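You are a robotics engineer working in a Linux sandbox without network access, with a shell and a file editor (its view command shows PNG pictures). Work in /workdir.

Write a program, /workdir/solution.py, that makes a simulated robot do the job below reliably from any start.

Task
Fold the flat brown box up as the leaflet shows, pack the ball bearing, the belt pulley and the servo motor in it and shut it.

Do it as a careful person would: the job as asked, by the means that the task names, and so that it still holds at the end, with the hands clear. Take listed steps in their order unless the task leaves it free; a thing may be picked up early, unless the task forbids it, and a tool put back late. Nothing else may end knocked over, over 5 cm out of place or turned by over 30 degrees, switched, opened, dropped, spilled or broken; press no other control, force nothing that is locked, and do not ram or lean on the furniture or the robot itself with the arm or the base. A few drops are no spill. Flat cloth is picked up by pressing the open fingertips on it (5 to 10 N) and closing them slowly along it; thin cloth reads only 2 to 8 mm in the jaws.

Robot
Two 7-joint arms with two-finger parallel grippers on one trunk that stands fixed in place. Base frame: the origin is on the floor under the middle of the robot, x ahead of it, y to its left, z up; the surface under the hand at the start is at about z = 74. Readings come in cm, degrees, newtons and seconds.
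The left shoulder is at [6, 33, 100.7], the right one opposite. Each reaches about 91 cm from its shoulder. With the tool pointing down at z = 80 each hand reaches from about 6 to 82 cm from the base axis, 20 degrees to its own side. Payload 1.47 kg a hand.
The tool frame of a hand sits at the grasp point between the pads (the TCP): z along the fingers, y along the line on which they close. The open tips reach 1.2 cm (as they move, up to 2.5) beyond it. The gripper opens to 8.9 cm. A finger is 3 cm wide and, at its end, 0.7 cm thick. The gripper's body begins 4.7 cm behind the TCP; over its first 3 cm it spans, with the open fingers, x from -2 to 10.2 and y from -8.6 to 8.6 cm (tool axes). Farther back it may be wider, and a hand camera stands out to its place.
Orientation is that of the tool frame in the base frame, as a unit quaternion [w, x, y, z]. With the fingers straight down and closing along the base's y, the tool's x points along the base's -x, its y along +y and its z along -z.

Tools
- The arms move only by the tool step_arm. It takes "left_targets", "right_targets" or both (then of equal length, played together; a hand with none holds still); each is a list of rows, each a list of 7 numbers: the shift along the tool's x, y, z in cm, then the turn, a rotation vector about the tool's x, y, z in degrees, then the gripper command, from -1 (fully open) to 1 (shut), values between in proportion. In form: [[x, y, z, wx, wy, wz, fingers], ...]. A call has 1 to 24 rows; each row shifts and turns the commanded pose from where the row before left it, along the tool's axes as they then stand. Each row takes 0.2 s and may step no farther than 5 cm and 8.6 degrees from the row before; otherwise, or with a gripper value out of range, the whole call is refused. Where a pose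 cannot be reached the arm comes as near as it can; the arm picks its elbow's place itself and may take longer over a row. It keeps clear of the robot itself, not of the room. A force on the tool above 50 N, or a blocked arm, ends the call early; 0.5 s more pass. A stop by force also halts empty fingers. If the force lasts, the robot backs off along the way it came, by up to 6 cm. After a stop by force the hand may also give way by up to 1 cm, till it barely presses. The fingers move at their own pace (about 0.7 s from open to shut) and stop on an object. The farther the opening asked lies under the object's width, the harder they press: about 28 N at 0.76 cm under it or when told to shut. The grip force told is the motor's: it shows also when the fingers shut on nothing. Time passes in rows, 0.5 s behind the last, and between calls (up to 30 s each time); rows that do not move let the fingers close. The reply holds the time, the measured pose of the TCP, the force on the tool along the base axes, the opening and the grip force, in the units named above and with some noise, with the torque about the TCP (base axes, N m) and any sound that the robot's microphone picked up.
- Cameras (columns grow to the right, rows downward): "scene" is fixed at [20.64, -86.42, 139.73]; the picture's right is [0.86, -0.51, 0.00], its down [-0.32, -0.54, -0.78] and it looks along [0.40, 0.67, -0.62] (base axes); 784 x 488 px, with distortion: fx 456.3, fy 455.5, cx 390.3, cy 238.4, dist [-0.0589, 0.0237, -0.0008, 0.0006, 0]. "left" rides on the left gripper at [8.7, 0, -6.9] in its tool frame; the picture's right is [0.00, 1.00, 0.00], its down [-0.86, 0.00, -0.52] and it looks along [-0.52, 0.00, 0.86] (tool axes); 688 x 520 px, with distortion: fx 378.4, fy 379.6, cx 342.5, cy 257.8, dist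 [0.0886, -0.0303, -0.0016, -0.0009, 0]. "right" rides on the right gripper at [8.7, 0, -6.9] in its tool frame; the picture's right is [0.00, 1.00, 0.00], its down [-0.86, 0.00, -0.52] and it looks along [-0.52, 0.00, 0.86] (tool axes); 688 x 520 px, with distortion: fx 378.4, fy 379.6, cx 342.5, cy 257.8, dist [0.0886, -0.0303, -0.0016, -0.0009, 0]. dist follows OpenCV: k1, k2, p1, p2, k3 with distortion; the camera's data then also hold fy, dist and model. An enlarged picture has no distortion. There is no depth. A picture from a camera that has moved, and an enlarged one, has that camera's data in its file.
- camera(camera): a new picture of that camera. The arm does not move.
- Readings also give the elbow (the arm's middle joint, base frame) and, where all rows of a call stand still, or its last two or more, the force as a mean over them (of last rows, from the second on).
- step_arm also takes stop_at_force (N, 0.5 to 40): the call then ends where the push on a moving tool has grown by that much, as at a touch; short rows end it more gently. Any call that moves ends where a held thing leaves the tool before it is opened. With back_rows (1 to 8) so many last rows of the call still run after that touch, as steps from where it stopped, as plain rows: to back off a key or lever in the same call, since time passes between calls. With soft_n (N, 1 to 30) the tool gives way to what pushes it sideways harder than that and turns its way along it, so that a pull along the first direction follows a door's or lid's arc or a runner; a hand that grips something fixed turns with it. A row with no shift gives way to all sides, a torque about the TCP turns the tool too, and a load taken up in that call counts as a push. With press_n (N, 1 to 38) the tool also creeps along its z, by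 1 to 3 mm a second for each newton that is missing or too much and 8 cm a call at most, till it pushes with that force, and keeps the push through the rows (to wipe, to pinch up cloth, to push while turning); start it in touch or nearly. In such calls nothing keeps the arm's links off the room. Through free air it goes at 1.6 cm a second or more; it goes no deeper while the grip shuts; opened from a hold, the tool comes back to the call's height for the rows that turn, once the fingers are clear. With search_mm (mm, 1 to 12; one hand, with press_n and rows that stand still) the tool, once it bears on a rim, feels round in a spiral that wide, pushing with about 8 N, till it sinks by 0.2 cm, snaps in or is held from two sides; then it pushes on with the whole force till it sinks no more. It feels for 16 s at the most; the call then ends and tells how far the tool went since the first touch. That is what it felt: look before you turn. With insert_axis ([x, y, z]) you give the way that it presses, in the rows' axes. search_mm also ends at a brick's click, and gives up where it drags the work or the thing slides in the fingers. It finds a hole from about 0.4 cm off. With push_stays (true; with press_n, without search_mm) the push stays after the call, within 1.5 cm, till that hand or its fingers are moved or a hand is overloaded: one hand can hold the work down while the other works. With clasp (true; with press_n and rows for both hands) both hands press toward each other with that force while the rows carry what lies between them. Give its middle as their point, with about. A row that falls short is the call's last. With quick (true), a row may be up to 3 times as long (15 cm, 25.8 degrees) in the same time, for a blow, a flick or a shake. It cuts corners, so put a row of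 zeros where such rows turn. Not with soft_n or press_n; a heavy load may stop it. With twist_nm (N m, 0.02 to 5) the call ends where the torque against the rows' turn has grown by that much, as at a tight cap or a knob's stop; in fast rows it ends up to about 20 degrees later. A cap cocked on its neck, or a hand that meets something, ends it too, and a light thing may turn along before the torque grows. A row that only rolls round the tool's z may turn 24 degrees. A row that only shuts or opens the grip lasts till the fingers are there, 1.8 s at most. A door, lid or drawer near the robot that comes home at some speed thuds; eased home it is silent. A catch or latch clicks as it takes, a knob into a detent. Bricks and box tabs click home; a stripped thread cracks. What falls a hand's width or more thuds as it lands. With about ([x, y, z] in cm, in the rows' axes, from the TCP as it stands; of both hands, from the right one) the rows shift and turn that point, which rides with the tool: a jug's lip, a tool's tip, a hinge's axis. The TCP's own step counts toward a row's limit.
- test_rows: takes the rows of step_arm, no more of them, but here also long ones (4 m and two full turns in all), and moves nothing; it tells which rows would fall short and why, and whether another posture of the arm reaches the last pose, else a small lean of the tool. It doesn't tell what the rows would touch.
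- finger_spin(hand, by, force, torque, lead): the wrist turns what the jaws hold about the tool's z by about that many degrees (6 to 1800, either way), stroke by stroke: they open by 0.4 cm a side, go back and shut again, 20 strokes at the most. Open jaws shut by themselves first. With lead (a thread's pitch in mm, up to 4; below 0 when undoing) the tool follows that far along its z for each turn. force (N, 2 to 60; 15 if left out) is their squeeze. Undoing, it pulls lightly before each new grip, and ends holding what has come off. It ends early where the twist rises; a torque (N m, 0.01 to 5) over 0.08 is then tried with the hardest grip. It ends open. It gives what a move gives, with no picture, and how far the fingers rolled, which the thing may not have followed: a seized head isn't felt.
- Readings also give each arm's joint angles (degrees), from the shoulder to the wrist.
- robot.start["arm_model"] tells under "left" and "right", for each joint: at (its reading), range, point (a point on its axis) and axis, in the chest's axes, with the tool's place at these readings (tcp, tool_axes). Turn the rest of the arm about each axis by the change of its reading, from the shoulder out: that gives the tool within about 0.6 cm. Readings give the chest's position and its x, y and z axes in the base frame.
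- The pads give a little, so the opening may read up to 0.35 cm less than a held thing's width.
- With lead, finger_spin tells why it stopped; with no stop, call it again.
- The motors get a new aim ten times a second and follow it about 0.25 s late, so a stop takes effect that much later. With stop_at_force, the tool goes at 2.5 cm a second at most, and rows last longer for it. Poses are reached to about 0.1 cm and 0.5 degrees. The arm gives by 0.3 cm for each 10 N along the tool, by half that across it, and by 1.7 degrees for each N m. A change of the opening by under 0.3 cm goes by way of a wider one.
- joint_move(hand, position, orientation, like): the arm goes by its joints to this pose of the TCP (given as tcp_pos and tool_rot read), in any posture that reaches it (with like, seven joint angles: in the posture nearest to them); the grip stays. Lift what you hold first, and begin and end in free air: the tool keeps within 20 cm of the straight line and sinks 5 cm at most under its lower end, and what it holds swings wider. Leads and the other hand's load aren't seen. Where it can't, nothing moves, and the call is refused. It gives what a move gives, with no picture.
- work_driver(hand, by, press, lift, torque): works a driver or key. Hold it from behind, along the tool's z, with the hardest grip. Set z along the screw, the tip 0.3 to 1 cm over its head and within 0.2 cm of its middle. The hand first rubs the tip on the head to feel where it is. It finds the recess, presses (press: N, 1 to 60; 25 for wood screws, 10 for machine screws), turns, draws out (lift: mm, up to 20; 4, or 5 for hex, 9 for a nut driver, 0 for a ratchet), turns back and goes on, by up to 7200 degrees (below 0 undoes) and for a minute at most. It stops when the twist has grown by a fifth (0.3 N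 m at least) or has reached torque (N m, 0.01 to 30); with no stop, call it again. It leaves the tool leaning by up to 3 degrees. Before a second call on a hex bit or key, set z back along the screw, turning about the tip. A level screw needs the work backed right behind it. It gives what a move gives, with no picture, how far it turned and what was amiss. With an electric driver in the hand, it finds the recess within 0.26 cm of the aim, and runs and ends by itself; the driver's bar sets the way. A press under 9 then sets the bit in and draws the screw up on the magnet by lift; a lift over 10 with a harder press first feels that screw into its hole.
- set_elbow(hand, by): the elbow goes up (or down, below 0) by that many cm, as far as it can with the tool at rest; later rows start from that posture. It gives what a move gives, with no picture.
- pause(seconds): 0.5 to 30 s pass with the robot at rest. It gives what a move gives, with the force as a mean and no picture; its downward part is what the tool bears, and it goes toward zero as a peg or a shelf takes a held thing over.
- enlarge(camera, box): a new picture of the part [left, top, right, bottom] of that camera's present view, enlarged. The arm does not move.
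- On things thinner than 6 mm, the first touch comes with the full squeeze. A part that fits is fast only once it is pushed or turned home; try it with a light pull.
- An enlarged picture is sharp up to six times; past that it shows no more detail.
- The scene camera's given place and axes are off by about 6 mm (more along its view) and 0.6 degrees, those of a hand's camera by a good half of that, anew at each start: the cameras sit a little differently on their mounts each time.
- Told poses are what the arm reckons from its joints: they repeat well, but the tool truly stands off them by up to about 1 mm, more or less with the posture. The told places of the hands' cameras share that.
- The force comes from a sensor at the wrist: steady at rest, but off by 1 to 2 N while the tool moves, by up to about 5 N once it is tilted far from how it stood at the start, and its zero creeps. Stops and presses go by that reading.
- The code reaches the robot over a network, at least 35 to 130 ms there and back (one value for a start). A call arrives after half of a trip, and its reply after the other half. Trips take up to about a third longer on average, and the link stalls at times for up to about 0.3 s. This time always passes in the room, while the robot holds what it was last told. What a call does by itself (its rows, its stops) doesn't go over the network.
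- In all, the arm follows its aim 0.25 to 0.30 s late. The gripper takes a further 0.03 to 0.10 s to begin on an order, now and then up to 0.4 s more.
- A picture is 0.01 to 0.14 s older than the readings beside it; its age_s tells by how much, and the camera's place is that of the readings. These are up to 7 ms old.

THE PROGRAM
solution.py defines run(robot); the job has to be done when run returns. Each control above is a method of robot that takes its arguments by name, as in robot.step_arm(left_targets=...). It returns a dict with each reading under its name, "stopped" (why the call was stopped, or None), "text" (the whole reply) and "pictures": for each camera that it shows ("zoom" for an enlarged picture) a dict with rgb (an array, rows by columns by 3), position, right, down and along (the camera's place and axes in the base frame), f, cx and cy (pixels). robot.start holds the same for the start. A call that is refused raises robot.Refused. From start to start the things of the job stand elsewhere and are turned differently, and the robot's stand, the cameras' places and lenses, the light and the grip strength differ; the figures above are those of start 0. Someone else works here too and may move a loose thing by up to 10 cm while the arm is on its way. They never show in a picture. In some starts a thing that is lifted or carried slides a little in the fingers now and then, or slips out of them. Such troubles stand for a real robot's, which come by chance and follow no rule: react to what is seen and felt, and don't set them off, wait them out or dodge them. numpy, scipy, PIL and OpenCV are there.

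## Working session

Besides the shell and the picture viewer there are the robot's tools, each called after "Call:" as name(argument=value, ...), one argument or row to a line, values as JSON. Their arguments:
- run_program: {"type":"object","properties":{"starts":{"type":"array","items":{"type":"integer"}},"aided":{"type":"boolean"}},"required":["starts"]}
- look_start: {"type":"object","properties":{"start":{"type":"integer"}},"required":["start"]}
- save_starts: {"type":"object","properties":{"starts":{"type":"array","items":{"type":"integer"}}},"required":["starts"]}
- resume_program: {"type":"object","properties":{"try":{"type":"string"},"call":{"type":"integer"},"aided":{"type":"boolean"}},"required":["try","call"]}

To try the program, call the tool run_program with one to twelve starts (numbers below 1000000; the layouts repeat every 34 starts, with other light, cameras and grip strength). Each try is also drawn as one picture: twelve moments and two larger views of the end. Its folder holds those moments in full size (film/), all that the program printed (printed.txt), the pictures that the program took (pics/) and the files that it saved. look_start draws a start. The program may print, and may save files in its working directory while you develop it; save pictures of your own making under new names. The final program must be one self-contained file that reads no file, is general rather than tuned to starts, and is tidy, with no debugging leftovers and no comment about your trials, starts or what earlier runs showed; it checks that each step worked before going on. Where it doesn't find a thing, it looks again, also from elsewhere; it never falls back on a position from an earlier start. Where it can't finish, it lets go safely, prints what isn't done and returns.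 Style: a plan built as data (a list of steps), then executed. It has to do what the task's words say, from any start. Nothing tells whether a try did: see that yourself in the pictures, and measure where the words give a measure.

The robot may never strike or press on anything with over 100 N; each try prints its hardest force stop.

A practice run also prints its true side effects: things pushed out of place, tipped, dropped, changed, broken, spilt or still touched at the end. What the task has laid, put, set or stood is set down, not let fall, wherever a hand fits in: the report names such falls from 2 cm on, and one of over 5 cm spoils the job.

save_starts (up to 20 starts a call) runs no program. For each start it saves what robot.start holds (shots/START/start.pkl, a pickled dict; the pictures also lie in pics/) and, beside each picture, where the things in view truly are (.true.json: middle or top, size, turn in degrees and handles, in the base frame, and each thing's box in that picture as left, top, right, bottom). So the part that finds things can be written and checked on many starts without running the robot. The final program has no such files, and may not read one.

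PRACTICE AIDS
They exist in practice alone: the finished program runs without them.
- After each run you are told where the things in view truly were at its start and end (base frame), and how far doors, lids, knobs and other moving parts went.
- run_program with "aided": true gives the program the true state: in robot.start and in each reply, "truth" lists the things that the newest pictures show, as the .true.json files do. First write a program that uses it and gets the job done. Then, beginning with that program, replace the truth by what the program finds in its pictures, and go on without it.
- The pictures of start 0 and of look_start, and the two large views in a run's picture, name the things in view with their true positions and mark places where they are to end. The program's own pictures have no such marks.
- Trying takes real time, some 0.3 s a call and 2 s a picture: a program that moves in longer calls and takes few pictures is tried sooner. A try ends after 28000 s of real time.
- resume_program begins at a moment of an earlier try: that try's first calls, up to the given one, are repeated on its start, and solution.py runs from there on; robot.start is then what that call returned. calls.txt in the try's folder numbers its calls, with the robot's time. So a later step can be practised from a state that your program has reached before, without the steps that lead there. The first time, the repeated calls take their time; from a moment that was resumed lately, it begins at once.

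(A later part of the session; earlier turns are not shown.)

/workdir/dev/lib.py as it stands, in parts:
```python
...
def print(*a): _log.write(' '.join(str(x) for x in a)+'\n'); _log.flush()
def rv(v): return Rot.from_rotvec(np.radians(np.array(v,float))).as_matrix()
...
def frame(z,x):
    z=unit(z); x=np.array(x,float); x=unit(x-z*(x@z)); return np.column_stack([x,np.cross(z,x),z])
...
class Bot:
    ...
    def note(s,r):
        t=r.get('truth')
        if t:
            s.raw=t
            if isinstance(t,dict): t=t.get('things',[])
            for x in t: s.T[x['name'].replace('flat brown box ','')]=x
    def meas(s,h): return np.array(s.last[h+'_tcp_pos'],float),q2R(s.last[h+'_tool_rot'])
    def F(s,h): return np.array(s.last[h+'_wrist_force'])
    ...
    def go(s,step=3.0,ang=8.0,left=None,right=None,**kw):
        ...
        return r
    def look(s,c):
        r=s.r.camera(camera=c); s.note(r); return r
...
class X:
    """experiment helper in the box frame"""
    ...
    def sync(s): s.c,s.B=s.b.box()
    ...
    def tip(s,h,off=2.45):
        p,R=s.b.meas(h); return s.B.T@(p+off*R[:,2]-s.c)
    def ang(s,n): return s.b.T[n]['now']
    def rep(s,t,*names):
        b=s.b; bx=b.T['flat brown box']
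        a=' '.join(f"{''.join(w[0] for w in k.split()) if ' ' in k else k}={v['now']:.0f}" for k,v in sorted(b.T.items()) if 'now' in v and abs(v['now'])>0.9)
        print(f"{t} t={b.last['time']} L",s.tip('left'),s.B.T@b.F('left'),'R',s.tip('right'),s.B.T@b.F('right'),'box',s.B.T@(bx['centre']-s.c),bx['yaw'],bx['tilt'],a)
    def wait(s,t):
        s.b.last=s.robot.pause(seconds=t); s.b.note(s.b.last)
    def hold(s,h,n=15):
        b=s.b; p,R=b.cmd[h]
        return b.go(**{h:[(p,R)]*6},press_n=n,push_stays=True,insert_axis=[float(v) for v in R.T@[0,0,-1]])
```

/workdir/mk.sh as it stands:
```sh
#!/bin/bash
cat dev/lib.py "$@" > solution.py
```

```bash
cd /workdir; cat > dev/e4.py <<'E'
def run(robot):
    b=Bot(robot)
    D=frame([0,0,-1],[-1,0,0])
    def P(z,R,g): return (np.array([52,-50,74+z])-2.45*R[:,2],R,g)
    b.go(right=[P(20,D,1),P(3,D,1)])
    for ax,angs in ((0,(0,10,20,30,45,55,-20,-45)),(1,(0,10,20,30,45,-20))):
        for a in angs:
            w=np.zeros(3); w[ax]=a; R=D@rv(w)
            h=(0.7,1.5)[ax]*abs(np.sin(np.radians(a)))
            b.go(right=[P(2,b.cmd['right'][1],1),P(2,R,1),P(h+0.5,R,1)])
            r=b.go(right=P(h-0.8,R,1),step=0.08,stop_at_force=2)
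            p,Rm=b.meas('right'); z1=(p+2.45*Rm[:,2])[2]-74; f1=b.F('right')
            b.go(right=[P(z1-0.15,R,1)]*3)
            p,Rm=b.meas('right'); z2=(p+2.45*Rm[:,2])[2]-74
            print(ax,a,f'box {h:.2f} z {z1:.2f}',f1,f'z2 {z2:.2f}',b.F('right'),b.last['right_wrist_torque'],b.last['right_width'])
E
sed -i 's/52,-50,74/54,-55,74/' dev/e4.py; ./mk.sh dev/e4.py
```

```text
(no output)
```

Call:
run_program(
  starts=[2],
  aided=true,
)

```text
start 2: the program ran to its end; ended at 90 s after 44 calls; force stops 0; side effects: none; picture: runs/009_start2/film.png
truly, at the start (base frame, cm): flat brown box middle [52.3, -8.1, 74.1], turned 173.0 degrees; ball bearing middle [73.5, 21.7, 74.9], turned -151.0 degrees; flat brown box inside top [52.3, -8.3, 74.3], turned 173.0 degrees; belt pulley middle [72.2, 6.5, 74.9], turned 48.0 degrees; servo motor middle [64.5, 23.9, 74.9], turned 36.0 degrees; flat brown box right back ear middle [38.2, -17.7, 74.1], turned to 0.0 degrees (shut 90.0, open 0.0); blue plug middle [57.6, 52.6, 74.7], turned -93.0 degrees; flat brown box back wall middle [50.9, -19.4, 74.1], turned to -0.0 degrees (shut 90.0, open 0.0); flat brown box right lid wing middle [37.8, -28.9, 74.1], turned to 0.0 degrees (shut 90.0, open 0.0); flat brown box right side middle [39.6, -6.5, 74.1], turned to 0.0 degrees (shut 90.0, open 0.0); flat brown box inner wall middle [54.5, 9.0, 74.1], turned to -0.0 degrees (shut 90.0, open 0.0); flat brown box lid middle [49.5, -30.1, 74.1], turned to 0.0 degrees (shut 90.0, open 0.0); flat brown box wall top middle [54.1, 6.1, 74.1], turned to -0.0 degrees (shut 90.0, open 0.0); flat brown box left back ear middle [63.6, -20.9, 74.1], turned to 0.0 degrees (shut 90.0, open 0.0);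 flat brown box front wall middle [53.8, 3.1, 74.1], turned to -0.0 degrees (shut 90.0, open 0.0); flat brown box lid flap middle [48.2, -40.3, 74.1], turned to 0.0 degrees (shut 90.0, open 0.0)
truly, at the end (base frame, cm): flat brown box middle [52.3, -8.1, 74.1], turned 173.0 degrees; ball bearing middle [73.5, 21.7, 74.9], turned -151.0 degrees; flat brown box inside top [52.3, -8.3, 74.3], turned 173.0 degrees; belt pulley middle [72.2, 6.5, 74.9], turned 48.0 degrees; servo motor middle [64.5, 23.9, 74.9], turned 36.0 degrees; flat brown box lid flap middle [48.2, -40.3, 74.1], turned to 0.0 degrees (shut 90.0, open 0.0); flat brown box left lid wing middle [61.1, -31.9, 74.1], turned to 0.0 degrees (shut 90.0, open 0.0); flat brown box lid middle [49.5, -30.1, 74.1], turned to 0.0 degrees (shut 90.0, open 0.0); flat brown box right lid wing middle [37.8, -28.9, 74.1], turned to 0.0 degrees (shut 90.0, open 0.0); blue plug middle [57.6, 52.6, 74.7], turned -93.0 degrees; flat brown box inner wall middle [54.5, 9.0, 74.1], turned to -0.0 degrees (shut 90.0, open 0.0); flat brown box wall top middle [54.1, 6.1, 74.1], turned to -0.0 degrees (shut 90.0, open 0.0); flat brown box left back ear middle [63.6, -20.9, 74.1], turned to 0.0 degrees (shut 90.0, open 0.0); flat brown box back wall middle [50.9, -19.4, 74.1], turned to -0.0 degrees (shut 90.0, open 0.0); flat brown box front wall middle [53.8, 3.1, 74.1], turned to -0.0 degrees (shut 90.0, open 0.0); flat brown box right front ear middle [41.0, 4.7, 74.1], turned to -0.0 degrees (shut 90.0, open 0.0)
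truly, parts that move: flat brown box right back ear turns from 90 (shut) to 0 (open) degrees: 0 at the start, 0 to 0 on the way, 0 at the end; flat brown box back wall turns from 90 (shut) to 0 (open) degrees: -0 at the start, -0 to -0 on the way, -0 at the end; flat brown box right lid wing turns from 90 (shut) to 0 (open) degrees: 0 at the start, 0 to 0 on the way, 0 at the end; flat brown box right side turns from 90 (shut) to 0 (open) degrees: 0 at the start, 0 to 0 on the way, 0 at the end; flat brown box inner wall turns from 90 (shut) to 0 (open) degrees: -0 at the start, -0 to -0 on the way, -0 at the end; flat brown box lid turns from 90 (shut) to 0 (open) degrees: 0 at the start, 0 to 0 on the way, 0 at the end; flat brown box wall top turns from 90 (shut) to 0 (open) degrees: -0 at the start, -0 to -0 on the way, -0 at the end; flat brown box left back ear turns from 90 (shut) to 0 (open) degrees: 0 at the start, 0 to 0 on the way, 0 at the end
```

```bash
cd /workdir; ./lg
```

```text
/workdir/runs/009_start2/
0 0 box 0.00 z -0.01 [-0.1  0.1  0.2] z2 -0.01 [-0.2 -1.8  2.5] [0.01, 0.03, 0.02] 0.0
0 10 box 0.12 z 0.04 [-0.3 -0.2 -0.1] z2 0.04 [-1.2  0.9  3.7] [0.04, -0.05, 0.0] 0.0
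0 20 box 0.24 z 0.13 [-0.2 -0.4 -0.1] z2 0.12 [-2.9 -0.1  4.1] [0.01, -0.03, 0.02] 0.0
0 30 box 0.35 z 0.20 [-0.5 -0.4 -0.1] z2 0.20 [-1.  -0.5  2.2] [-0.01, -0.04, 0.03] 0.0
0 45 box 0.49 z 0.35 [-0.9 -0.5 -0.9] z2 0.35 [-1.7 -0.4  1.4] [-0.1, -0.09, 0.09] 0.0
0 55 box 0.57 z 0.61 [-1.  -0.4 -1.3] z2 0.60 [-0.8  0.9  0.8] [-0.16, -0.12, 0.15] 0.0
0 -20 box 0.24 z 0.14 [-0.2  0.5  0.8] z2 0.13 [-0.5  0.8  2.9] [-0.08, -0.02, -0.02] 0.0
  REACH ['right hand out of reach, approached as far as the arm can: row 4 (row 4: joint 2, 7 at its end (1 is at the shoulder); short by 0.2 cm and 3.0 degrees)']
  REACH ['right hand out of reach, approached as far as the arm can: row 1 (row 1: joint 2, 7 at its end (1 is at the shoulder); short by 1.0 cm and 4.0 degrees)']
0 -45 box 0.49 z 0.39 [-0.8  0.4  1.1] z2 0.41 [-0.5  0.7  0.4] [-0.12, -0.06, -0.03] 0.0
1 0 box 0.00 z -0.01 [-0.2  0.1  0.7] z2 0.01 [-0.3 -1.5  2.6] [-0.05, -0.06, -0.01] 0.0
1 10 box 0.26 z 0.26 [-0.1 -0.5  0.6] z2 0.26 [-0.9 -0.7  3.9] [0.0, -0.02, -0.01] 0.0
1 20 box 0.51 z 0.50 [ 0.1 -0.2  0.8] z2 0.48 [-0.5 -1.6  2.8] [-0.02, -0.06, -0.02] 0.0
1 30 box 0.75 z 0.72 [-0.3 -0.2  0.8] z2 0.73 [-1.1  0.   2.9] [0.03, -0.09, -0.01] 0.0
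  REACH ['right hand out of reach, approached as far as the arm can: row 3 (row 3: joint 7 at its end (1 is at the shoulder); short by 0.3 cm and 6.0 degrees)']
  REACH ['right hand out of reach, approached as far as the arm can: row 1 (row 1: joint 7 at its end (1 is at the shoulder); short by 1.4 cm and 5.0 degrees)']
1 45 box 1.06 z 1.01 [-0.4  0.   0.5] z2 1.01 [-0.5  0.   0.6] [0.0, -0.12, 0.0] 0.0
  REACH ['right hand out of reach, approached as far as the arm can: row 1 (row 1: joint 7 at its end (1 is at the shoulder); short by 1.1 cm and 0.0 degrees)']
1 -20 box 0.51 z 0.56 [0.  0.1 0.3] z2 0.49 [-1.5  1.4  1.6] [-0.02, -0.07, -0.02] 0.0
```

```bash
cd /workdir; cat > dev/e3.py <<'E'
def run(robot):
    x=X(robot); b=x.b; P=x.P; rep=x.rep
    DL=frame([0,0.35,-1],[1,0,0]); DR=frame([0,0,-1],[1,0,0])
    b.go(left=[P(-4,-6,20,DL),P(-4,-6,1.5,DL)],right=[P(18,2,20,DR),P(18,2,1.0,DR)])
    r=b.go(left=P(-4,-6,-0.6,DL),step=0.15,stop_at_force=3)
    x.hold('left',20); rep('hold')
    ok=False
    for nm,DR,half,pre in (('narrow',frame([0,0,-1],[1,0,0]),1.5,0.15),('narrow',frame([0,0,-1],[1,0,0]),1.5,0.3),('narrow',frame([0,0,-1],[1,0,0]),1.5,0.45)):
        x.sync()
        b.go(right=[P(18,5,3,DR),P(16.2+half,5,0.5,DR)])
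        r=b.go(right=P(16.2+half,5,-0.6,DR),step=0.15,stop_at_force=3); rep('table '+nm)
        z0=x.tip('right')[2]+0.1
        b.go(right=[P(16.2+half,5,z0+0.2,DR),P(16.2+half,5,z0,DR)]); rep('up')
        r=b.go(right=P(15+half,5,z0,DR),step=0.1,stop_at_force=4); rep('edge')
        x0=x.tip('right')[0]; L=x0-half-10.15-pre
        def at(a): 
            a=np.radians(a); return P(10.15+half+L*np.cos(a),5,z0+L*np.sin(a),DR)
        b.go(right=[at(0)]*3); rep('pre')
        for a in (2,5,10,20,30,45):
            b.go(right=[at(a-2),at(a-1),at(a),at(a),at(a)]); rep(f'arc{a}')
            if a>4 and x.ang('right side')<2: break
        else:
            ok=True; break
    if not ok: return
    z=z0+L*np.sin(np.radians(45))-0.5
    for v in (12.5,11.5,10.5,10.3):
        b.go(right=[P(v+half,5,z,DR)]*4,step=0.5); rep(f'x{v}')
    b.go(right=[P(18,5,z,DR)]*4,step=0.5); rep('released')
    x.wait(5); rep('5s')
    x.wait(20); rep('25s')
    for v in (9,8,7):
        b.go(right=[P(v+half,5,z-0.5,DR)]*4,step=0.5); rep(f'x{v}')
        b.go(right=[P(18,5,z-0.5,DR)]*4,step=0.5); rep('released')
    x.wait(20); rep('20s')
E
./mk.sh dev/e3.py
```

```text
(no output)
```

Call:
run_program(
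  starts=[4],
  aided=true,
)

```text
start 4: the program ran to its end; ended at 49 s after 28 calls; force stops 0; side effects: spares box is still touched; picture: runs/010_start4/film.png
truly, at the start (base frame, cm): flat brown box middle [57.1, -11.5, 74.1], turned 176.0 degrees; ball bearing middle [64.2, 15.6, 74.9], turned -74.0 degrees; flat brown box inside top [57.1, -11.7, 74.3], turned 176.0 degrees; belt pulley middle [65.1, 25.3, 74.9], turned 76.0 degrees; servo motor middle [56.3, 15.7, 74.9], turned 77.0 degrees; flat brown box back wall middle [56.2, -22.8, 74.1], turned to -0.0 degrees (shut 90.0, open 0.0); flat brown box right back ear middle [43.5, -21.7, 74.1], turned to 0.0 degrees (shut 90.0, open 0.0); flat brown box right side middle [44.3, -10.5, 74.1], turned to 0.0 degrees (shut 90.0, open 0.0); flat brown box lid middle [55.4, -33.6, 74.1], turned to 0.0 degrees (shut 90.0, open 0.0); flat brown box right lid wing middle [43.6, -33.0, 74.1], turned to 0.0 degrees (shut 90.0, open 0.0); flat brown box left back ear middle [69.0, -23.7, 74.1], turned to 0.0 degrees (shut 90.0, open 0.0); flat brown box front wall middle [57.9, -0.2, 74.1], turned to -0.0 degrees (shut 90.0, open 0.0); flat brown box right front ear middle [45.2, 0.7, 74.1], turned to -0.0 degrees (shut 90.0, open 0.0); flat brown box left side middle [69.9, -12.5, 74.1], turned to 0.0 degrees (shut 90.0, open 0.0); flat brown box wall top middle [58.2, 2.8, 74.1], turned to -0.0 degrees (shut 90.0, open 0.0); flat brown box left lid wing middle [67.1, -34.8, 74.1], turned to 0.0 degrees (shut 90.0, open 0.0)
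truly, at the end (base frame, cm): flat brown box middle [57.6, -11.8, 74.1], turned 176.0 degrees; ball bearing middle [64.2, 15.6, 74.9], turned -74.0 degrees; flat brown box inside top [57.6, -12.0, 74.3], turned 176.0 degrees; belt pulley middle [65.1, 25.3, 74.9], turned 76.0 degrees; servo motor middle [56.3, 15.7, 74.9], turned 77.0 degrees; flat brown box front wall middle [58.4, -0.5, 74.1], turned to 0.0 degrees (shut 90.0, open 0.0); flat brown box right side middle [44.9, -11.0, 74.2], turned to 0.3 degrees (shut 90.0, open 0.0); flat brown box right back ear middle [44.1, -22.2, 74.2], turned to 0.0 degrees (shut 90.0, open 0.0); flat brown box wall top middle [58.6, 2.5, 74.2], turned to -0.0 degrees (shut 90.0, open 0.0); flat brown box left front ear middle [71.1, -1.4, 74.2], turned to 0.0 degrees (shut 90.0, open 0.0); flat brown box left side middle [70.4, -12.6, 74.1], turned to 0.0 degrees (shut 90.0, open 0.0); flat brown box inner wall middle [58.8, 5.4, 74.2], turned to -0.0 degrees (shut 90.0, open 0.0); flat brown box right front ear middle [45.6, 0.3, 74.2], turned to 0.0 degrees (shut 90.0, open 0.0); flat brown box back wall middle [56.9, -23.1, 74.1], turned to 0.0 degrees (shut 90.0, open 0.0); flat brown box right lid wing middle [44.4, -33.4, 74.2], turned to 0.0 degrees (shut 90.0, open 0.0); flat brown box left back ear middle [69.7, -23.9, 74.2], turned to 0.0 degrees (shut 90.0, open 0.0)
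truly, parts that move: flat brown box back wall turns from 90 (shut) to 0 (open) degrees: -0 at the start, -0 to -0 on the way, 0 at the end; flat brown box right back ear turns from 90 (shut) to 0 (open) degrees: 0 at the start, 0 to 0 on the way, 0 at the end; flat brown box right side turns from 90 (shut) to 0 (open) degrees: 0 at the start, 0 to 6.1 on the way, 0.3 at the end; flat brown box lid turns from 90 (shut) to 0 (open) degrees: 0 at the start, 0 to 0 on the way, 0 at the end; flat brown box right lid wing turns from 90 (shut) to 0 (open) degrees: 0 at the start, 0 to 0 on the way, 0 at the end; flat brown box left back ear turns from 90 (shut) to 0 (open) degrees: 0 at the start, 0 to 0 on the way, 0 at the end; flat brown box front wall turns from 90 (shut) to 0 (open) degrees: -0 at the start, -0 to -0 on the way, 0 at the end; flat brown box right front ear turns from 90 (shut) to 0 (open) degrees: -0 at the start, -0 to -0 on the way, 0 at the end
```

```bash
cd /workdir; ./lg
```

```text
/workdir/runs/010_start4/
hold t=9.0 L [-4.31 -5.81  0.39] [ 7.29 -2.5  19.4 ] R [18.05  2.05  1.12] [-0.11  0.09  0.1 ] box [-0.21  0.09  0.1 ] 175.0 0 
table narrow t=12.0 L [-4.02 -5.96  0.39] [ 6.84 -2.41 19.3 ] R [17.81  5.07  0.03] [-0.32  0.17  0.1 ] box [0.  0.  0.1] 175.0 0 
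up t=13.0 L [-4.02 -5.96  0.39] [ 6.65 -2.63 19.5 ] R [17.67  4.98  0.07] [-0.21  0.08 -0.2 ] box [0.  0.  0.1] 175.0 0 
edge t=15.9 L [-4.08 -5.94  0.39] [ 5.37 -1.74 18.7 ] R [16.86  5.    0.08] [ 0.21 -0.08 -0.1 ] box [-0.11  0.09  0.1 ] 176.0 0 
pre t=17.1 L [-4.09 -5.93  0.39] [ 5.16 -1.66 18.7 ] R [16.83  5.02  0.08] [2.51 0.02 0.7 ] box [-0.11  0.09  0.1 ] 176.0 0 
arc2 t=18.7 L [-4.1  -5.94  0.39] [ 5.06 -1.66 18.4 ] R [16.81  5.04  0.25] [2.13 0.89 0.  ] box [-0.11  0.09  0.1 ] 176.0 0 rs=2
arc5 t=20.4 L [-4.11 -5.93  0.39] [ 5.71 -2.11 19.7 ] R [16.81  4.96  0.53] [ 2.24  0.8  -0.1 ] box [-0.11  0.09  0.1 ] 176.0 0 rs=3
arc10 t=22.0 L [-4.12 -5.93  0.39] [ 5.5  -2.03 20.  ] R [16.67  4.96  1.06] [-0.22  0.18 -0.1 ] box [-0.11  0.09  0.1 ] 176.0 0 
table narrow t=24.9 L [-4.12 -5.94  0.39] [ 4.95 -1.96 19.6 ] R [17.71  4.98  0.01] [-0.12  0.29  0.  ] box [0.  0.  0.1] 176.0 0 
up t=26.0 L [-4.13 -5.94  0.39] [ 5.15 -1.95 20.  ] R [17.7   4.98  0.08] [-0.2  -0.01  0.1 ] box [0.  0.  0.1] 176.0 0 
edge t=28.9 L [-4.13 -5.94  0.39] [ 4.53 -1.69 19.7 ] R [16.98  4.98  0.08] [-0.11  0.09 -0.1 ] box [0.  0.  0.1] 176.0 0 
pre t=30.1 L [-4.16 -5.94  0.39] [ 4.42 -1.6  19.5 ] R [16.95  5.03  0.05] [3.93 1.08 0.1 ] box [0.  0.  0.1] 176.0 0 
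arc2 t=31.7 L [-4.17 -5.93  0.39] [ 3.9  -1.33 19.  ] R [16.91  5.05  0.13] [ 3.84  0.97 -0.2 ] box [-0.1  -0.01  0.1 ] 176.0 0 rs=1
arc5 t=33.3 L [-4.19 -5.93  0.39] [ 3.58 -1.05 18.9 ] R [16.86  5.07  0.43] [ 2.38  0.37 -1.3 ] box [-0.1  -0.01  0.1 ] 176.0 0 rs=4
arc10 t=35.0 L [-4.21 -5.92  0.39] [ 3.38 -0.97 18.7 ] R [16.6   5.04  1.01] [-0.11  0.09  0.  ] box [-0.1  -0.01  0.1 ] 176.0 0 
table narrow t=37.9 L [-4.11 -5.9   0.39] [ 4.04 -1.82 20.3 ] R [17.71  4.95  0.  ] [-0.01  0.1  -0.1 ] box [0.  0.  0.1] 176.0 0 
up t=38.9 L [-4.12 -5.9   0.39] [ 4.02 -1.52 20.2 ] R [17.61  5.    0.09] [-0.01  0.1   0.  ] box [0.  0.  0.1] 176.0 0 
edge t=41.7 L [-4.13 -5.9   0.39] [ 3.72 -1.54 20.3 ] R [16.95  5.05  0.05] [-0.01  0.2   0.  ] box [-0.01  0.1   0.1 ] 176.0 0 
pre t=42.9 L [-4.19 -5.91  0.37] [ 2.36 -0.74 19.5 ] R [16.83  5.12  0.05] [5.7 1.6 0.1] box [-0.11  0.09  0.1 ] 176.0 0 
arc2 t=44.5 L [-4.19 -5.91  0.37] [ 2.36 -0.84 19.5 ] R [16.81  5.13  0.14] [ 4.74  2.44 -0.6 ] box [-0.11  0.09  0.1 ] 176.0 0 rs=1
arc5 t=46.2 L [-4.21 -5.9   0.37] [ 2.04 -0.46 19.4 ] R [16.77  5.08  0.42] [ 4.83  1.14 -1.  ] box [-0.11  0.09  0.1 ] 176.0 0 rs=4
arc10 t=47.8 L [-4.22 -5.9   0.37] [ 1.74 -0.48 19.4 ] R [16.74  5.07  0.77] [ 4.15  0.89 -0.9 ] box [-0.11  0.09  0.1 ] 176.0 0 rs=6
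arc20 t=49.4 L [-4.22 -5.9   0.37] [ 1.65 -0.69 19.  ] R [16.2   5.04  1.8 ] [-0.02  0.3   0.  ] box [-0.11  0.09  0.1 ] 176.0 0 
```

```bash
cd /workdir; cat > dev/e3.py <<'E'
def run(robot):
    x=X(robot); b=x.b; P=x.P; rep=x.rep
    DL=frame([0,0.35,-1],[1,0,0]); DR=frame([0,0,-1],[1,0,0]); Y=2
    b.go(left=[P(-4,-2,20,DL),P(-4,-2,1.5,DL)],right=[P(18,2,20,DR),P(18,2,1.0,DR)])
    r=b.go(left=P(-4,-2,-0.6,DL),step=0.15,stop_at_force=3)
    x.hold('left',28); rep('hold')
    ok=False; half=1.5
    for pre,n in ((0.5,6),(0.8,6),(0.8,20),(1.1,10)):
        x.sync()
        b.go(right=[P(18,Y,3,DR),P(16.2+half,Y,0.5,DR)])
        r=b.go(right=P(16.2+half,Y,-0.6,DR),step=0.15,stop_at_force=3); 
        z0=x.tip('right')[2]+0.1
        b.go(right=[P(16.2+half,Y,z0+0.2,DR),P(16.2+half,Y,z0,DR)]); 
        r=b.go(right=P(15+half,Y,z0,DR),step=0.1,stop_at_force=4); rep('edge')
        x0=x.tip('right')[0]; L=x0-half-10.15-pre
        b.go(right=[P(x0,Y,z0-0.2,DR)]*2); z0-=0.15
        def at(a): 
            a=np.radians(a); return P(10.15+half+L*np.cos(a),Y,z0+L*np.sin(a),DR)
        b.go(right=[at(0)]*3); rep('pre')
        b.go(right=[at(a) for a in np.linspace(0,30,n+1)[1:]]); rep(f'arc {pre} {n}')
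        if x.ang('right side')>10: ok=True; break
    if not ok: return
    b.go(right=[at(a) for a in (35,40,45,45,45)]); rep(f'arc 45')
    z=z0+L*np.sin(np.radians(45))
    for v in (12.5,11.5,10.5,10.3):
        b.go(right=[P(v+half,Y,z,DR)]*4,step=0.5); rep(f'x{v}')
    b.go(right=[P(18,Y,z,DR)]*4,step=0.5); rep('released')
    x.wait(5); rep('5s')
    x.wait(20); rep('25s')
    for v in (9,8,7):
        b.go(right=[P(v+half,Y,z-0.5,DR)]*4,step=0.5); rep(f'x{v}')
        b.go(right=[P(18,Y,z-0.5,DR)]*4,step=0.5); rep('released')
    x.wait(20); rep('20s')
E
./mk.sh dev/e3.py
```

```text
(no output)
```

Call:
run_program(
  starts=[4],
  aided=true,
)

```text
start 4: the program ran to its end; ended at 118 s after 32 calls; force stops 1, the hardest at 50 N; side effects: spares box is still touched; picture: runs/011_start4/film.png
truly, at the start (base frame, cm): flat brown box middle [57.1, -11.5, 74.1], turned 176.0 degrees; ball bearing middle [64.2, 15.6, 74.9], turned -74.0 degrees; flat brown box inside top [57.1, -11.7, 74.3], turned 176.0 degrees; belt pulley middle [65.1, 25.3, 74.9], turned 76.0 degrees; servo motor middle [56.3, 15.7, 74.9], turned 77.0 degrees; flat brown box back wall middle [56.2, -22.8, 74.1], turned to -0.0 degrees (shut 90.0, open 0.0); flat brown box right back ear middle [43.5, -21.7, 74.1], turned to 0.0 degrees (shut 90.0, open 0.0); flat brown box right side middle [44.3, -10.5, 74.1], turned to 0.0 degrees (shut 90.0, open 0.0); flat brown box lid middle [55.4, -33.6, 74.1], turned to 0.0 degrees (shut 90.0, open 0.0); flat brown box right lid wing middle [43.6, -33.0, 74.1], turned to 0.0 degrees (shut 90.0, open 0.0); flat brown box left back ear middle [69.0, -23.7, 74.1], turned to 0.0 degrees (shut 90.0, open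 0.0); flat brown box front wall middle [57.9, -0.2, 74.1], turned to -0.0 degrees (shut 90.0, open 0.0); flat brown box right front ear middle [45.2, 0.7, 74.1], turned to -0.0 degrees (shut 90.0, open 0.0); flat brown box left side middle [69.9, -12.5, 74.1], turned to 0.0 degrees (shut 90.0, open 0.0); flat brown box wall top middle [58.2, 2.8, 74.1], turned to -0.0 degrees (shut 90.0, open 0.0); flat brown box left lid wing middle [67.1, -34.8, 74.1], turned to 0.0 degrees (shut 90.0, open 0.0)
truly, at the end (base frame, cm): flat brown box middle [58.1, -11.9, 74.1], turned 176.0 degrees; ball bearing middle [64.2, 15.6, 74.9], turned -74.0 degrees; flat brown box inside top [58.1, -12.1, 74.3], turned 176.0 degrees; belt pulley middle [65.1, 25.3, 74.9], turned 76.0 degrees; servo motor middle [56.3, 15.7, 74.9], turned 77.0 degrees; flat brown box right side middle [45.3, -11.0, 74.7], turned to 11.4 degrees (shut 90.0, open 0.0); flat brown box left side middle [70.9, -12.9, 74.2], turned to 0.1 degrees (shut 90.0, open 0.0); flat brown box front wall middle [58.9, -0.6, 74.2], turned to 0.0 degrees (shut 90.0, open 0.0); flat brown box right back ear middle [44.5, -22.2, 74.7], turned to 0.0 degrees (shut 90.0, open 0.0); flat brown box wall top middle [59.1, 2.3, 74.2], turned to -0.0 degrees (shut 90.0, open 0.0); flat brown box left front ear middle [71.7, -1.7, 74.2], turned to 0.0 degrees (shut 90.0, open 0.0); flat brown box back wall middle [57.2, -23.2, 74.1], turned to 0.0 degrees (shut 90.0, open 0.0); flat brown box right front ear middle [46.2, 0.2, 74.7], turned to 0.0 degrees (shut 90.0, open 0.0); flat brown box inner wall middle [59.4, 5.3, 74.2], turned to -0.0 degrees (shut 90.0, open 0.0); flat brown box left back ear middle [70.0, -24.1,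 74.2], turned to 0.0 degrees (shut 90.0, open 0.0); flat brown box right lid wing middle [44.7, -33.5, 74.2], turned to 0.0 degrees (shut 90.0, open 0.0)
truly, parts that move: flat brown box back wall turns from 90 (shut) to 0 (open) degrees: -0 at the start, -0 to -0 on the way, 0 at the end; flat brown box right back ear turns from 90 (shut) to 0 (open) degrees: 0 at the start, 0 to 0.1 on the way, 0 at the end; flat brown box right side turns from 90 (shut) to 0 (open) degrees: 0 at the start, 0 to 33.4 on the way, 11.4 at the end; flat brown box lid turns from 90 (shut) to 0 (open) degrees: 0 at the start, 0 to 0 on the way, 0 at the end; flat brown box right lid wing turns from 90 (shut) to 0 (open) degrees: 0 at the start, 0 to 0 on the way, 0 at the end; flat brown box left back ear turns from 90 (shut) to 0 (open) degrees: 0 at the start, 0 to 0.1 on the way, 0 at the end; flat brown box front wall turns from 90 (shut) to 0 (open) degrees: -0 at the start, -0 to -0 on the way, 0 at the end; flat brown box right front ear turns from 90 (shut) to 0 (open) degrees: -0 at the start, -0 to -0 on the way, 0 at the end
```

```bash
cd /workdir; ./lg
```

```text
/workdir/runs/011_start4/
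hold t=9.3 L [-4.38 -1.73  0.4 ] [ 9.48 -5.15 27.2 ] R [18.06  2.04  1.16] [-0.1  -0.01 -0.1 ] box [-0.21  0.19  0.1 ] 175.0 0 
edge t=16.5 L [-4.25 -1.91  0.39] [ 8.21 -4.4  27.7 ] R [16.78  2.04  0.13] [-0.18 -0.22 -0.1 ] box [-0.21  0.08  0.1 ] 175.0 0 
pre t=18.8 L [-4.28 -1.91  0.39] [ 6.84 -3.62 26.6 ] R [16.75  2.07 -0.01] [8.54 2.15 7.  ] box [-0.21  0.08  0.1 ] 175.0 0 
arc 0.5 6 t=20.6 L [-4.41 -1.89  0.37] [ 4.47 -1.72 26.6 ] R [15.66  1.98  2.23] [-0.23  0.28 -0.1 ] box [-0.31  0.07  0.1 ] 175.0 0 
edge t=27.5 L [-4.1  -1.96  0.37] [ 3.64 -1.49 26.5 ] R [16.94  2.02  0.09] [-0.12  0.19 -0.1 ] box [0.  0.  0.1] 175.0 0 
pre t=29.7 L [-4.12 -1.96  0.37] [ 3.74 -1.48 27.3 ] R [16.91  1.99  0.02] [13.92  2.62  9.5 ] box [0.  0.  0.1] 175.0 0 
arc 0.8 6 t=31.6 L [-4.36 -1.93  0.38] [ 0.21 -1.29 26.7 ] R [16.34  2.11  1.83] [11.91  2.75 -0.8 ] box [-0.31  0.07  0.1 ] 176.0 0 rs=20
arc 45 t=33.2 L [-4.44 -1.94  0.39] [-0.94 -0.78 27.3 ] R [15.69  2.1   2.94] [15.02  3.82  4.4 ] box [-0.41  0.06  0.1 ] 176.0 0 rs=33
  STOP stopped in row 3 (left hand): the force on the tool passed its limit at 50 
x12.5 t=34.1 L [-4.52 -1.94  0.46] [2.08 1.49 3.4 ] R [15.56  2.11  2.93] [-0.52  0.26  0.  ] box [-0.51  0.06  0.1 ] 176.0 0 rs=11
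x11.5 t=36.6 L [-4.54 -1.91  0.47] [1.56 0.54 3.2 ] R [13.07  1.94  3.17] [-0.01  0.1  -0.2 ] box [-0.51  0.06  0.1 ] 176.0 0 rs=11
x10.5 t=38.2 L [-4.54 -1.91  0.47] [1.54 0.74 3.1 ] R [12.05  1.98  3.18] [-0.21  0.08 -0.1 ] box [-0.51  0.06  0.1 ] 176.0 0 rs=11
x10.3 t=39.6 L [-4.54 -1.91  0.47] [1.65 0.65 3.3 ] R [11.86  2.    3.17] [-0.11  0.09  0.  ] box [-0.51  0.06  0.1 ] 176.0 0 rs=11
released t=43.4 L [-4.54 -1.91  0.47] [1.42 1.03 3.4 ] R [18.04  2.    3.13] [-0.22  0.18  0.  ] box [-0.51  0.06  0.1 ] 176.0 0 rs=11
5s t=49.0 L [-4.55 -1.91  0.47] [1.42 1.03 3.1 ] R [18.04  2.    3.13] [-0.12  0.19  0.  ] box [-0.51  0.06  0.1 ] 176.0 0 rs=11
25s t=69.6 L [-4.56 -1.91  0.47] [1.2  1.21 3.3 ] R [18.04  2.    3.13] [-0.1  -0.01 -0.1 ] box [-0.51  0.06  0.1 ] 176.0 0 rs=11
x9 t=74.0 L [-4.56 -1.91  0.47] [1.23 0.91 3.  ] R [10.6   1.96  2.68] [-0.11  0.09  0.1 ] box [-0.51  0.06  0.1 ] 176.0 0 rs=11
released t=78.2 L [-4.56 -1.91  0.47] [1.34 0.72 3.2 ] R [18.06  1.97  2.62] [-0.21  0.08  0.2 ] box [-0.51  0.06  0.1 ] 176.0 0 rs=11
x8 t=82.8 L [-4.56 -1.92  0.47] [1.24 0.71 3.3 ] R [9.6  1.95 2.63] [-0.11  0.09  0.  ] box [-0.51  0.06  0.1 ] 176.0 0 rs=11
released t=87.5 L [-4.57 -1.92  0.47] [1.23 0.91 3.1 ] R [18.03  2.03  2.66] [-0.21  0.08  0.  ] box [-0.51  0.06  0.1 ] 176.0 0 rs=11
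x7 t=92.5 L [-4.57 -1.92  0.47] [1.02 0.99 3.3 ] R [8.58 1.96 2.64] [-0.01  0.1   0.1 ] box [-0.51  0.06  0.1 ] 176.0 0 rs=11
released t=97.5 L [-4.57 -1.92  0.47] [0.59 1.26 3.2 ] R [18.07  2.01  2.66] [-0.22  0.18  0.2 ] box [-0.51  0.06  0.1 ] 176.0 0 rs=11
20s t=118.1 L [-4.57 -1.92  0.47] [0.72 0.97 3.  ] R [18.07  1.99  2.66] [-0.12  0.19  0.2 ] box [-0.51  0.06  0.1 ] 176.0 0 rs=11
```

```bash
cd /workdir; cat > dev/e3.py <<'E'
def run(robot):
    x=X(robot); b=x.b; P=x.P; rep=x.rep
    DL=frame([0,0.35,-1],[1,0,0]); DR=frame([0,0,-1],[1,0,0]); Y=2
    b.go(left=[P(-6,-2,20,DL),P(-6,-2,1.5,DL)],right=[P(18,2,20,DR),P(18,2,1.0,DR)])
    r=b.go(left=P(-6,-2,-0.6,DL),step=0.15,stop_at_force=3)
    x.hold('left',25); rep('hold')
    ok=False; half=1.5
    for F,n in ((6,10),(9,10),(12,10)):
        x.sync()
        b.go(right=[P(18,Y,3,DR),P(16.2+half,Y,0.5,DR)])
        r=b.go(right=P(16.2+half,Y,-0.6,DR),step=0.15,stop_at_force=3); 
        z0=x.tip('right')[2]+0.1
        b.go(right=[P(16.2+half,Y,z0+0.2,DR),P(16.2+half,Y,z0,DR)]); 
        r=b.go(right=P(15+half,Y,z0,DR),step=0.1,stop_at_force=4); rep('edge')
        x0=x.tip('right')[0]; L=x0-half-10.15
        z0-=0.1
        def at(a): 
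            a=np.radians(a); return P(10.15+half+L*np.cos(a),Y,z0+L*np.sin(a),DR)
        b.go(right=[at(0)]*5+[at(a) for a in np.linspace(0,38,n+1)[1:]],press_n=F,insert_axis=[-1,0,0]); rep(f'arc {F} {n}')
        if x.ang('right side')>10: ok=True; break
    if not ok: return
    t=x.tip('right')
    b.go(right=[P(t[0]+2,Y,t[2],DR),P(18,Y,t[2],DR)]); rep('released')
    x.sync()
    def on(a,d=1.2):
        r=np.radians(a)
        if a<=90: return P(10.15+5.32*np.cos(r)+0.15*np.sin(r)+half,Y,max(0.2,0.15+5.32*np.sin(r)-0.15*np.cos(r)-d),DR)
        return P(10.15+(5.32-d)*np.cos(r)+0.15*np.sin(r)+half,Y,0.15+(5.32-d)*np.sin(r)-0.15*np.cos(r),DR)
    for top in (45,60,90,110,130,150):
        a0=x.ang('right side')
        b.go(right=[on(a) for a in np.linspace(a0-3,top,int((top-a0)/5)+2)]+[on(top)]*3); rep(f'top {top}'); print(b.last.get('right_mean force'))
        a1=x.ang('right side')
        b.go(right=[on(a) for a in np.linspace(top,top-10,3)]+[on(top-10)]*3); rep(f'  -10'); print(b.last.get('right_mean force'))
        b.go(right=[on(a) for a in np.linspace(top-10,max(top-50,5),8)]+[on(max(top-50,5))]*3); rep(f'  released');print(b.last.get('right_mean force'))
        if top==90: x.wait(15); rep('15s')
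E
./mk.sh dev/e3.py
```

```text
(no output)
```

Call:
run_program(
  starts=[4],
  aided=true,
)

```text
start 4: the program ran to its end; ended at 119 s after 41 calls; force stops 0; side effects: spares box is still touched; picture: runs/012_start4/film.png
truly, at the start (base frame, cm): flat brown box middle [57.1, -11.5, 74.1], turned 176.0 degrees; ball bearing middle [64.2, 15.6, 74.9], turned -74.0 degrees; flat brown box inside top [57.1, -11.7, 74.3], turned 176.0 degrees; belt pulley middle [65.1, 25.3, 74.9], turned 76.0 degrees; servo motor middle [56.3, 15.7, 74.9], turned 77.0 degrees; flat brown box back wall middle [56.2, -22.8, 74.1], turned to -0.0 degrees (shut 90.0, open 0.0); flat brown box right back ear middle [43.5, -21.7, 74.1], turned to 0.0 degrees (shut 90.0, open 0.0); flat brown box right side middle [44.3, -10.5, 74.1], turned to 0.0 degrees (shut 90.0, open 0.0); flat brown box lid middle [55.4, -33.6, 74.1], turned to 0.0 degrees (shut 90.0, open 0.0); flat brown box right lid wing middle [43.6, -33.0, 74.1], turned to 0.0 degrees (shut 90.0, open 0.0); flat brown box left back ear middle [69.0, -23.7, 74.1], turned to 0.0 degrees (shut 90.0, open 0.0); flat brown box front wall middle [57.9, -0.2, 74.1], turned to -0.0 degrees (shut 90.0, open 0.0); flat brown box right front ear middle [45.2, 0.7, 74.1], turned to -0.0 degrees (shut 90.0, open 0.0); flat brown box left side middle [69.9, -12.5, 74.1], turned to 0.0 degrees (shut 90.0, open 0.0); flat brown box wall top middle [58.2, 2.8, 74.1], turned to -0.0 degrees (shut 90.0, open 0.0); flat brown box left lid wing middle [67.1, -34.8, 74.1], turned to 0.0 degrees (shut 90.0, open 0.0)
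truly, at the end (base frame, cm): flat brown box middle [57.9, -11.9, 74.1], turned 176.0 degrees; ball bearing middle [64.2, 15.6, 74.9], turned -74.0 degrees; flat brown box inside top [57.9, -12.1, 74.3], turned 176.0 degrees; belt pulley middle [65.1, 25.3, 74.9], turned 76.0 degrees; servo motor middle [56.3, 15.7, 74.9], turned 77.0 degrees; flat brown box right side middle [45.1, -11.1, 74.5], turned to 7.4 degrees (shut 90.0, open 0.0); flat brown box left side middle [70.7, -12.7, 74.2], turned to 0.1 degrees (shut 90.0, open 0.0); flat brown box front wall middle [58.6, -0.6, 74.1], turned to 0.0 degrees (shut 90.0, open 0.0); flat brown box left front ear middle [71.4, -1.5, 74.2], turned to 0.0 degrees (shut 90.0, open 0.0); flat brown box right back ear middle [44.4, -22.3, 74.5], turned to 0.1 degrees (shut 90.0, open 0.0); flat brown box wall top middle [58.8, 2.4, 74.2], turned to -0.0 degrees (shut 90.0, open 0.0); flat brown box right front ear middle [45.8, 0.1, 74.5], turned to 0.0 degrees (shut 90.0, open 0.0); flat brown box back wall middle [57.2, -23.2, 74.1], turned to 0.0 degrees (shut 90.0, open 0.0); flat brown box left back ear middle [70.0, -23.9, 74.2], turned to 0.1 degrees (shut 90.0, open 0.0); flat brown box inner wall middle [59.0, 5.3, 74.2], turned to -0.0 degrees (shut 90.0, open 0.0); flat brown box right lid wing middle [44.7, -33.6, 74.2], turned to -0.0 degrees (shut 90.0, open 0.0)
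truly, parts that move: flat brown box back wall turns from 90 (shut) to 0 (open) degrees: -0 at the start, -0 to -0 on the way, 0 at the end; flat brown box right back ear turns from 90 (shut) to 0 (open) degrees: 0 at the start, 0 to 0.1 on the way, 0.1 at the end; flat brown box right side turns from 90 (shut) to 0 (open) degrees: 0 at the start, 0 to 33.9 on the way, 7.4 at the end; flat brown box lid turns from 90 (shut) to 0 (open) degrees: 0 at the start, 0 to 0 on the way, 0 at the end; flat brown box right lid wing turns from 90 (shut) to 0 (open) degrees: 0 at the start, 0 to 0 on the way, -0 at the end; flat brown box left back ear turns from 90 (shut) to 0 (open) degrees: 0 at the start, 0 to 0.1 on the way, 0.1 at the end; flat brown box front wall turns from 90 (shut) to 0 (open) degrees: -0 at the start, -0 to -0 on the way, 0 at the end; flat brown box right front ear turns from 90 (shut) to 0 (open) degrees: -0 at the start, -0 to -0 on the way, 0 at the end
```

```bash
cd /workdir; ./lg | sed 's/L \[[^]]*\] \[[^]]*\]//'
```

```text
/workdir/runs/012_start4/
hold t=9.6  R [18.05  1.95  1.  ] [-0.11  0.09  0.  ] box [-0.21  0.19  0.1 ] 175.0 0 
edge t=16.3  R [16.82  1.99  0.07] [-0.11  0.09 -0.2 ] box [-0.1  -0.01  0.1 ] 175.0 0 
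arc 6 10 t=19.9  R [14.12  1.99  3.24] [-0.02  0.2  -0.1 ] box [-0.31  0.07  0.1 ] 176.0 0 
edge t=26.5  R [17.03  2.    0.05] [-0.01  0.1  -0.1 ] box [0.  0.  0.1] 176.0 0 
arc 9 10 t=30.1  R [14.15  2.01  3.31] [0.  0.  0.1] box [-0.2  -0.01  0.1 ] 176.0 0 
edge t=36.8  R [17.    1.97  0.11] [-0.31  0.08  0.  ] box [0.  0.  0.1] 176.0 0 
arc 12 10 t=40.4  R [15.9   2.12  3.09] [9.59 1.97 1.4 ] box [-0.11  0.09  0.1 ] 176.0 0 rs=34
released t=41.5  R [17.37  1.91  3.22] [-0.21  0.09  0.  ] box [-0.11  0.09  0.1 ] 176.0 0 rs=11
top 45 t=44.5  R [14.88  1.94  2.79] [-0.01  0.2  -0.1 ] box [0.  0.  0.1] 176.0 0 rs=8
[0.04, -0.19, -0.08]
  -10 t=46.3  R [15.43  1.86  2.08] [-0.31  0.08  0.2 ] box [0.  0.  0.1] 176.0 0 rs=8
[0.19, -0.14, 0.1]
  released t=49.1  R [16.28  1.91  0.37] [-0.24 -0.92  2.1 ] box [0.  0.  0.1] 176.0 0 rs=1
[0.71, 0.58, 2.01]
top 60 t=53.0  R [13.84  1.9   3.69] [-0.1  -0.01 -0.1 ] box [0.  0.  0.1] 176.0 0 rs=8
[0.09, -0.05, -0.14]
  -10 t=54.8  R [14.57  1.92  3.09] [-0.31  0.08  0.  ] box [0.  0.  0.1] 176.0 0 rs=8
[0.2, -0.14, 0.05]
  released t=57.6  R [16.21  1.89  0.4 ] [-0.44 -0.93  1.8 ] box [0.  0.  0.1] 176.0 0 rs=1
[0.8, 0.54, 1.75]
top 90 t=62.6  R [11.2   1.89  4.47] [-0.21  0.09  0.1 ] box [0.  0.  0.1] 176.0 0 rs=7
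[0.17, -0.19, 0.09]
  -10 t=64.5  R [12.1   1.97  4.37] [-0.19 -0.11  0.  ] box [0.  0.  0.1] 176.0 0 rs=7
[0.14, 0.08, 0.0]
  released t=67.3  R [15.19  1.94  2.41] [-0.11  0.09  0.  ] box [0.  0.  0.1] 176.0 0 rs=7
[0.18, -0.14, 0.01]
15s t=82.8  R [15.19  1.94  2.41] [-0.11  0.19  0.1 ] box [0.  0.  0.1] 176.0 0 rs=7
top 110 t=89.1  R [9.75 1.94 4.34] [0.1  0.01 0.  ] box [0.  0.  0.1] 176.0 0 rs=7
[-0.05, -0.04, 0.02]
  -10 t=90.9  R [10.44  1.95  4.49] [-0.11  0.19  0.  ] box [0.  0.  0.1] 176.0 0 rs=7
[-0.02, -0.16, 0.06]
  released t=93.7  R [13.85  1.9   3.66] [-0.1  -0.01  0.3 ] box [0.  0.  0.1] 176.0 0 rs=7
[0.05, -0.03, 0.15]
top 130 t=101.3  R [8.54 1.96 3.7 ] [-0.01  0.2   0.1 ] box [0.  0.  0.1] 176.0 0 rs=7
[0.06, -0.2, 0.13]
  -10 t=103.1  R [9.09 1.96 4.11] [0.29 0.22 0.1 ] box [0.  0.  0.1] 176.0 0 rs=7
[-0.14, -0.13, 0.13]
  released t=105.9  R [12.13  1.97  4.41] [-0.21  0.19  0.  ] box [0.  0.  0.1] 176.0 0 rs=7
[0.06, -0.17, 0.06]
top 150 t=114.0  R [7.57 1.94 2.71] [-0.01  0.2   0.1 ] box [0.  0.  0.1] 176.0 0 rs=7
[0.07, -0.19, -0.01]
  -10 t=115.8  R [7.97 1.99 3.24] [0.09 0.21 0.1 ] box [0.  0.  0.1] 176.0 0 rs=7
[-0.13, -0.25, 0.17]
  released t=118.9  R [10.46  1.98  4.55] [-0.19 -0.11  0.3 ] box [0.  0.  0.1] 176.0 0 rs=7
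[0.11, -0.15, 0.22]
```

```bash
cd /workdir; python3 - <<'E'
s=open('dev/lib.py').read()
s=s.replace("    def look(s,c):","    def resync(s,h):\n        s.last=s.r.pause(seconds=0.5); s.note(s.last); s.cmd[h]=s.meas(h)\n    def look(s,c):")
open('dev/lib.py','w').write(s)
s=open('dev/e3.py').read()
s=s.replace("((6,10),(9,10),(12,10))","((15,10),(18,10))")
s=s.replace("rep('released')\n    x.sync()","b.resync('right'); rep('released')\n    x.sync(); b.go(right=P(18,Y,0.3,DR))")
s=s.replace("x.hold('left',25)","x.hold('left',30)").replace("(45,60,90,110,130,150)","(45,70,90,110,130,150,170)")
open('dev/e3.py','w').write(s)
E
./mk.sh dev/e3.py
```

```text
(no output)
```

Call:
run_program(
  starts=[4],
  aided=true,
)

```text
start 4: the program ran to its end; ended at 29 s after 13 calls; force stops 1, the hardest at 50 N; side effects: spares box is still touched; picture: runs/013_start4/film.png
truly, at the start (base frame, cm): flat brown box middle [57.1, -11.5, 74.1], turned 176.0 degrees; ball bearing middle [64.2, 15.6, 74.9], turned -74.0 degrees; flat brown box inside top [57.1, -11.7, 74.3], turned 176.0 degrees; belt pulley middle [65.1, 25.3, 74.9], turned 76.0 degrees; servo motor middle [56.3, 15.7, 74.9], turned 77.0 degrees; flat brown box back wall middle [56.2, -22.8, 74.1], turned to -0.0 degrees (shut 90.0, open 0.0); flat brown box right back ear middle [43.5, -21.7, 74.1], turned to 0.0 degrees (shut 90.0, open 0.0); flat brown box right side middle [44.3, -10.5, 74.1], turned to 0.0 degrees (shut 90.0, open 0.0); flat brown box lid middle [55.4, -33.6, 74.1], turned to 0.0 degrees (shut 90.0, open 0.0); flat brown box right lid wing middle [43.6, -33.0, 74.1], turned to 0.0 degrees (shut 90.0, open 0.0); flat brown box left back ear middle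 [69.0, -23.7, 74.1], turned to 0.0 degrees (shut 90.0, open 0.0); flat brown box front wall middle [57.9, -0.2, 74.1], turned to -0.0 degrees (shut 90.0, open 0.0); flat brown box right front ear middle [45.2, 0.7, 74.1], turned to -0.0 degrees (shut 90.0, open 0.0); flat brown box left side middle [69.9, -12.5, 74.1], turned to 0.0 degrees (shut 90.0, open 0.0); flat brown box wall top middle [58.2, 2.8, 74.1], turned to -0.0 degrees (shut 90.0, open 0.0); flat brown box left lid wing middle [67.1, -34.8, 74.1], turned to 0.0 degrees (shut 90.0, open 0.0)
truly, at the end (base frame, cm): flat brown box middle [61.1, -12.3, 74.2], turned 174.0 degrees; ball bearing middle [64.2, 15.6, 74.9], turned -74.0 degrees; flat brown box inside top [61.1, -12.5, 74.3], turned 174.0 degrees; belt pulley middle [65.1, 25.3, 74.9], turned 76.0 degrees; servo motor middle [56.3, 15.7, 74.9], turned 77.0 degrees; flat brown box right side middle [48.3, -11.1, 74.2], turned to 0.4 degrees (shut 90.0, open 0.0); flat brown box front wall middle [62.2, -1.0, 74.1], turned to 0.0 degrees (shut 90.0, open 0.0); flat brown box right back ear middle [47.3, -22.3, 74.2], turned to 0.2 degrees (shut 90.0, open 0.0); flat brown box left side middle [73.9, -13.5, 74.2], turned to 0.1 degrees (shut 90.0, open 0.0); flat brown box wall top middle [62.5, 1.9, 74.2], turned to 0.0 degrees (shut 90.0, open 0.0); flat brown box left front ear middle [74.9, -2.3, 74.2], turned to 0.1 degrees (shut 90.0, open 0.0); flat brown box right front ear middle [49.4, 0.1, 74.2], turned to 0.0 degrees (shut 90.0, open 0.0); flat brown box inner wall middle [62.8, 4.9, 74.2], turned to 0.0 degrees (shut 90.0, open 0.0); flat brown box back wall middle [60.0, -23.6, 74.2], turned to -0.0 degrees (shut 90.0, open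 0.0); flat brown box left back ear middle [72.8, -24.7, 74.2], turned to 0.0 degrees (shut 90.0, open 0.0); flat brown box right lid wing middle [47.2, -33.5, 74.2], turned to 0.0 degrees (shut 90.0, open 0.0)
truly, parts that move: flat brown box back wall turns from 90 (shut) to 0 (open) degrees: -0 at the start, -0 to -0 on the way, -0 at the end; flat brown box right back ear turns from 90 (shut) to 0 (open) degrees: 0 at the start, 0 to 0.2 on the way, 0.2 at the end; flat brown box right side turns from 90 (shut) to 0 (open) degrees: 0 at the start, 0 to 0.7 on the way, 0.4 at the end; flat brown box lid turns from 90 (shut) to 0 (open) degrees: 0 at the start, 0 to 0 on the way, 0 at the end; flat brown box right lid wing turns from 90 (shut) to 0 (open) degrees: 0 at the start, 0 to 0 on the way, 0 at the end; flat brown box left back ear turns from 90 (shut) to 0 (open) degrees: 0 at the start, 0 to 0 on the way, 0 at the end; flat brown box front wall turns from 90 (shut) to 0 (open) degrees: -0 at the start, -0 to -0 on the way, 0 at the end; flat brown box right front ear turns from 90 (shut) to 0 (open) degrees: -0 at the start, -0 to -0 on the way, 0 at the end
```

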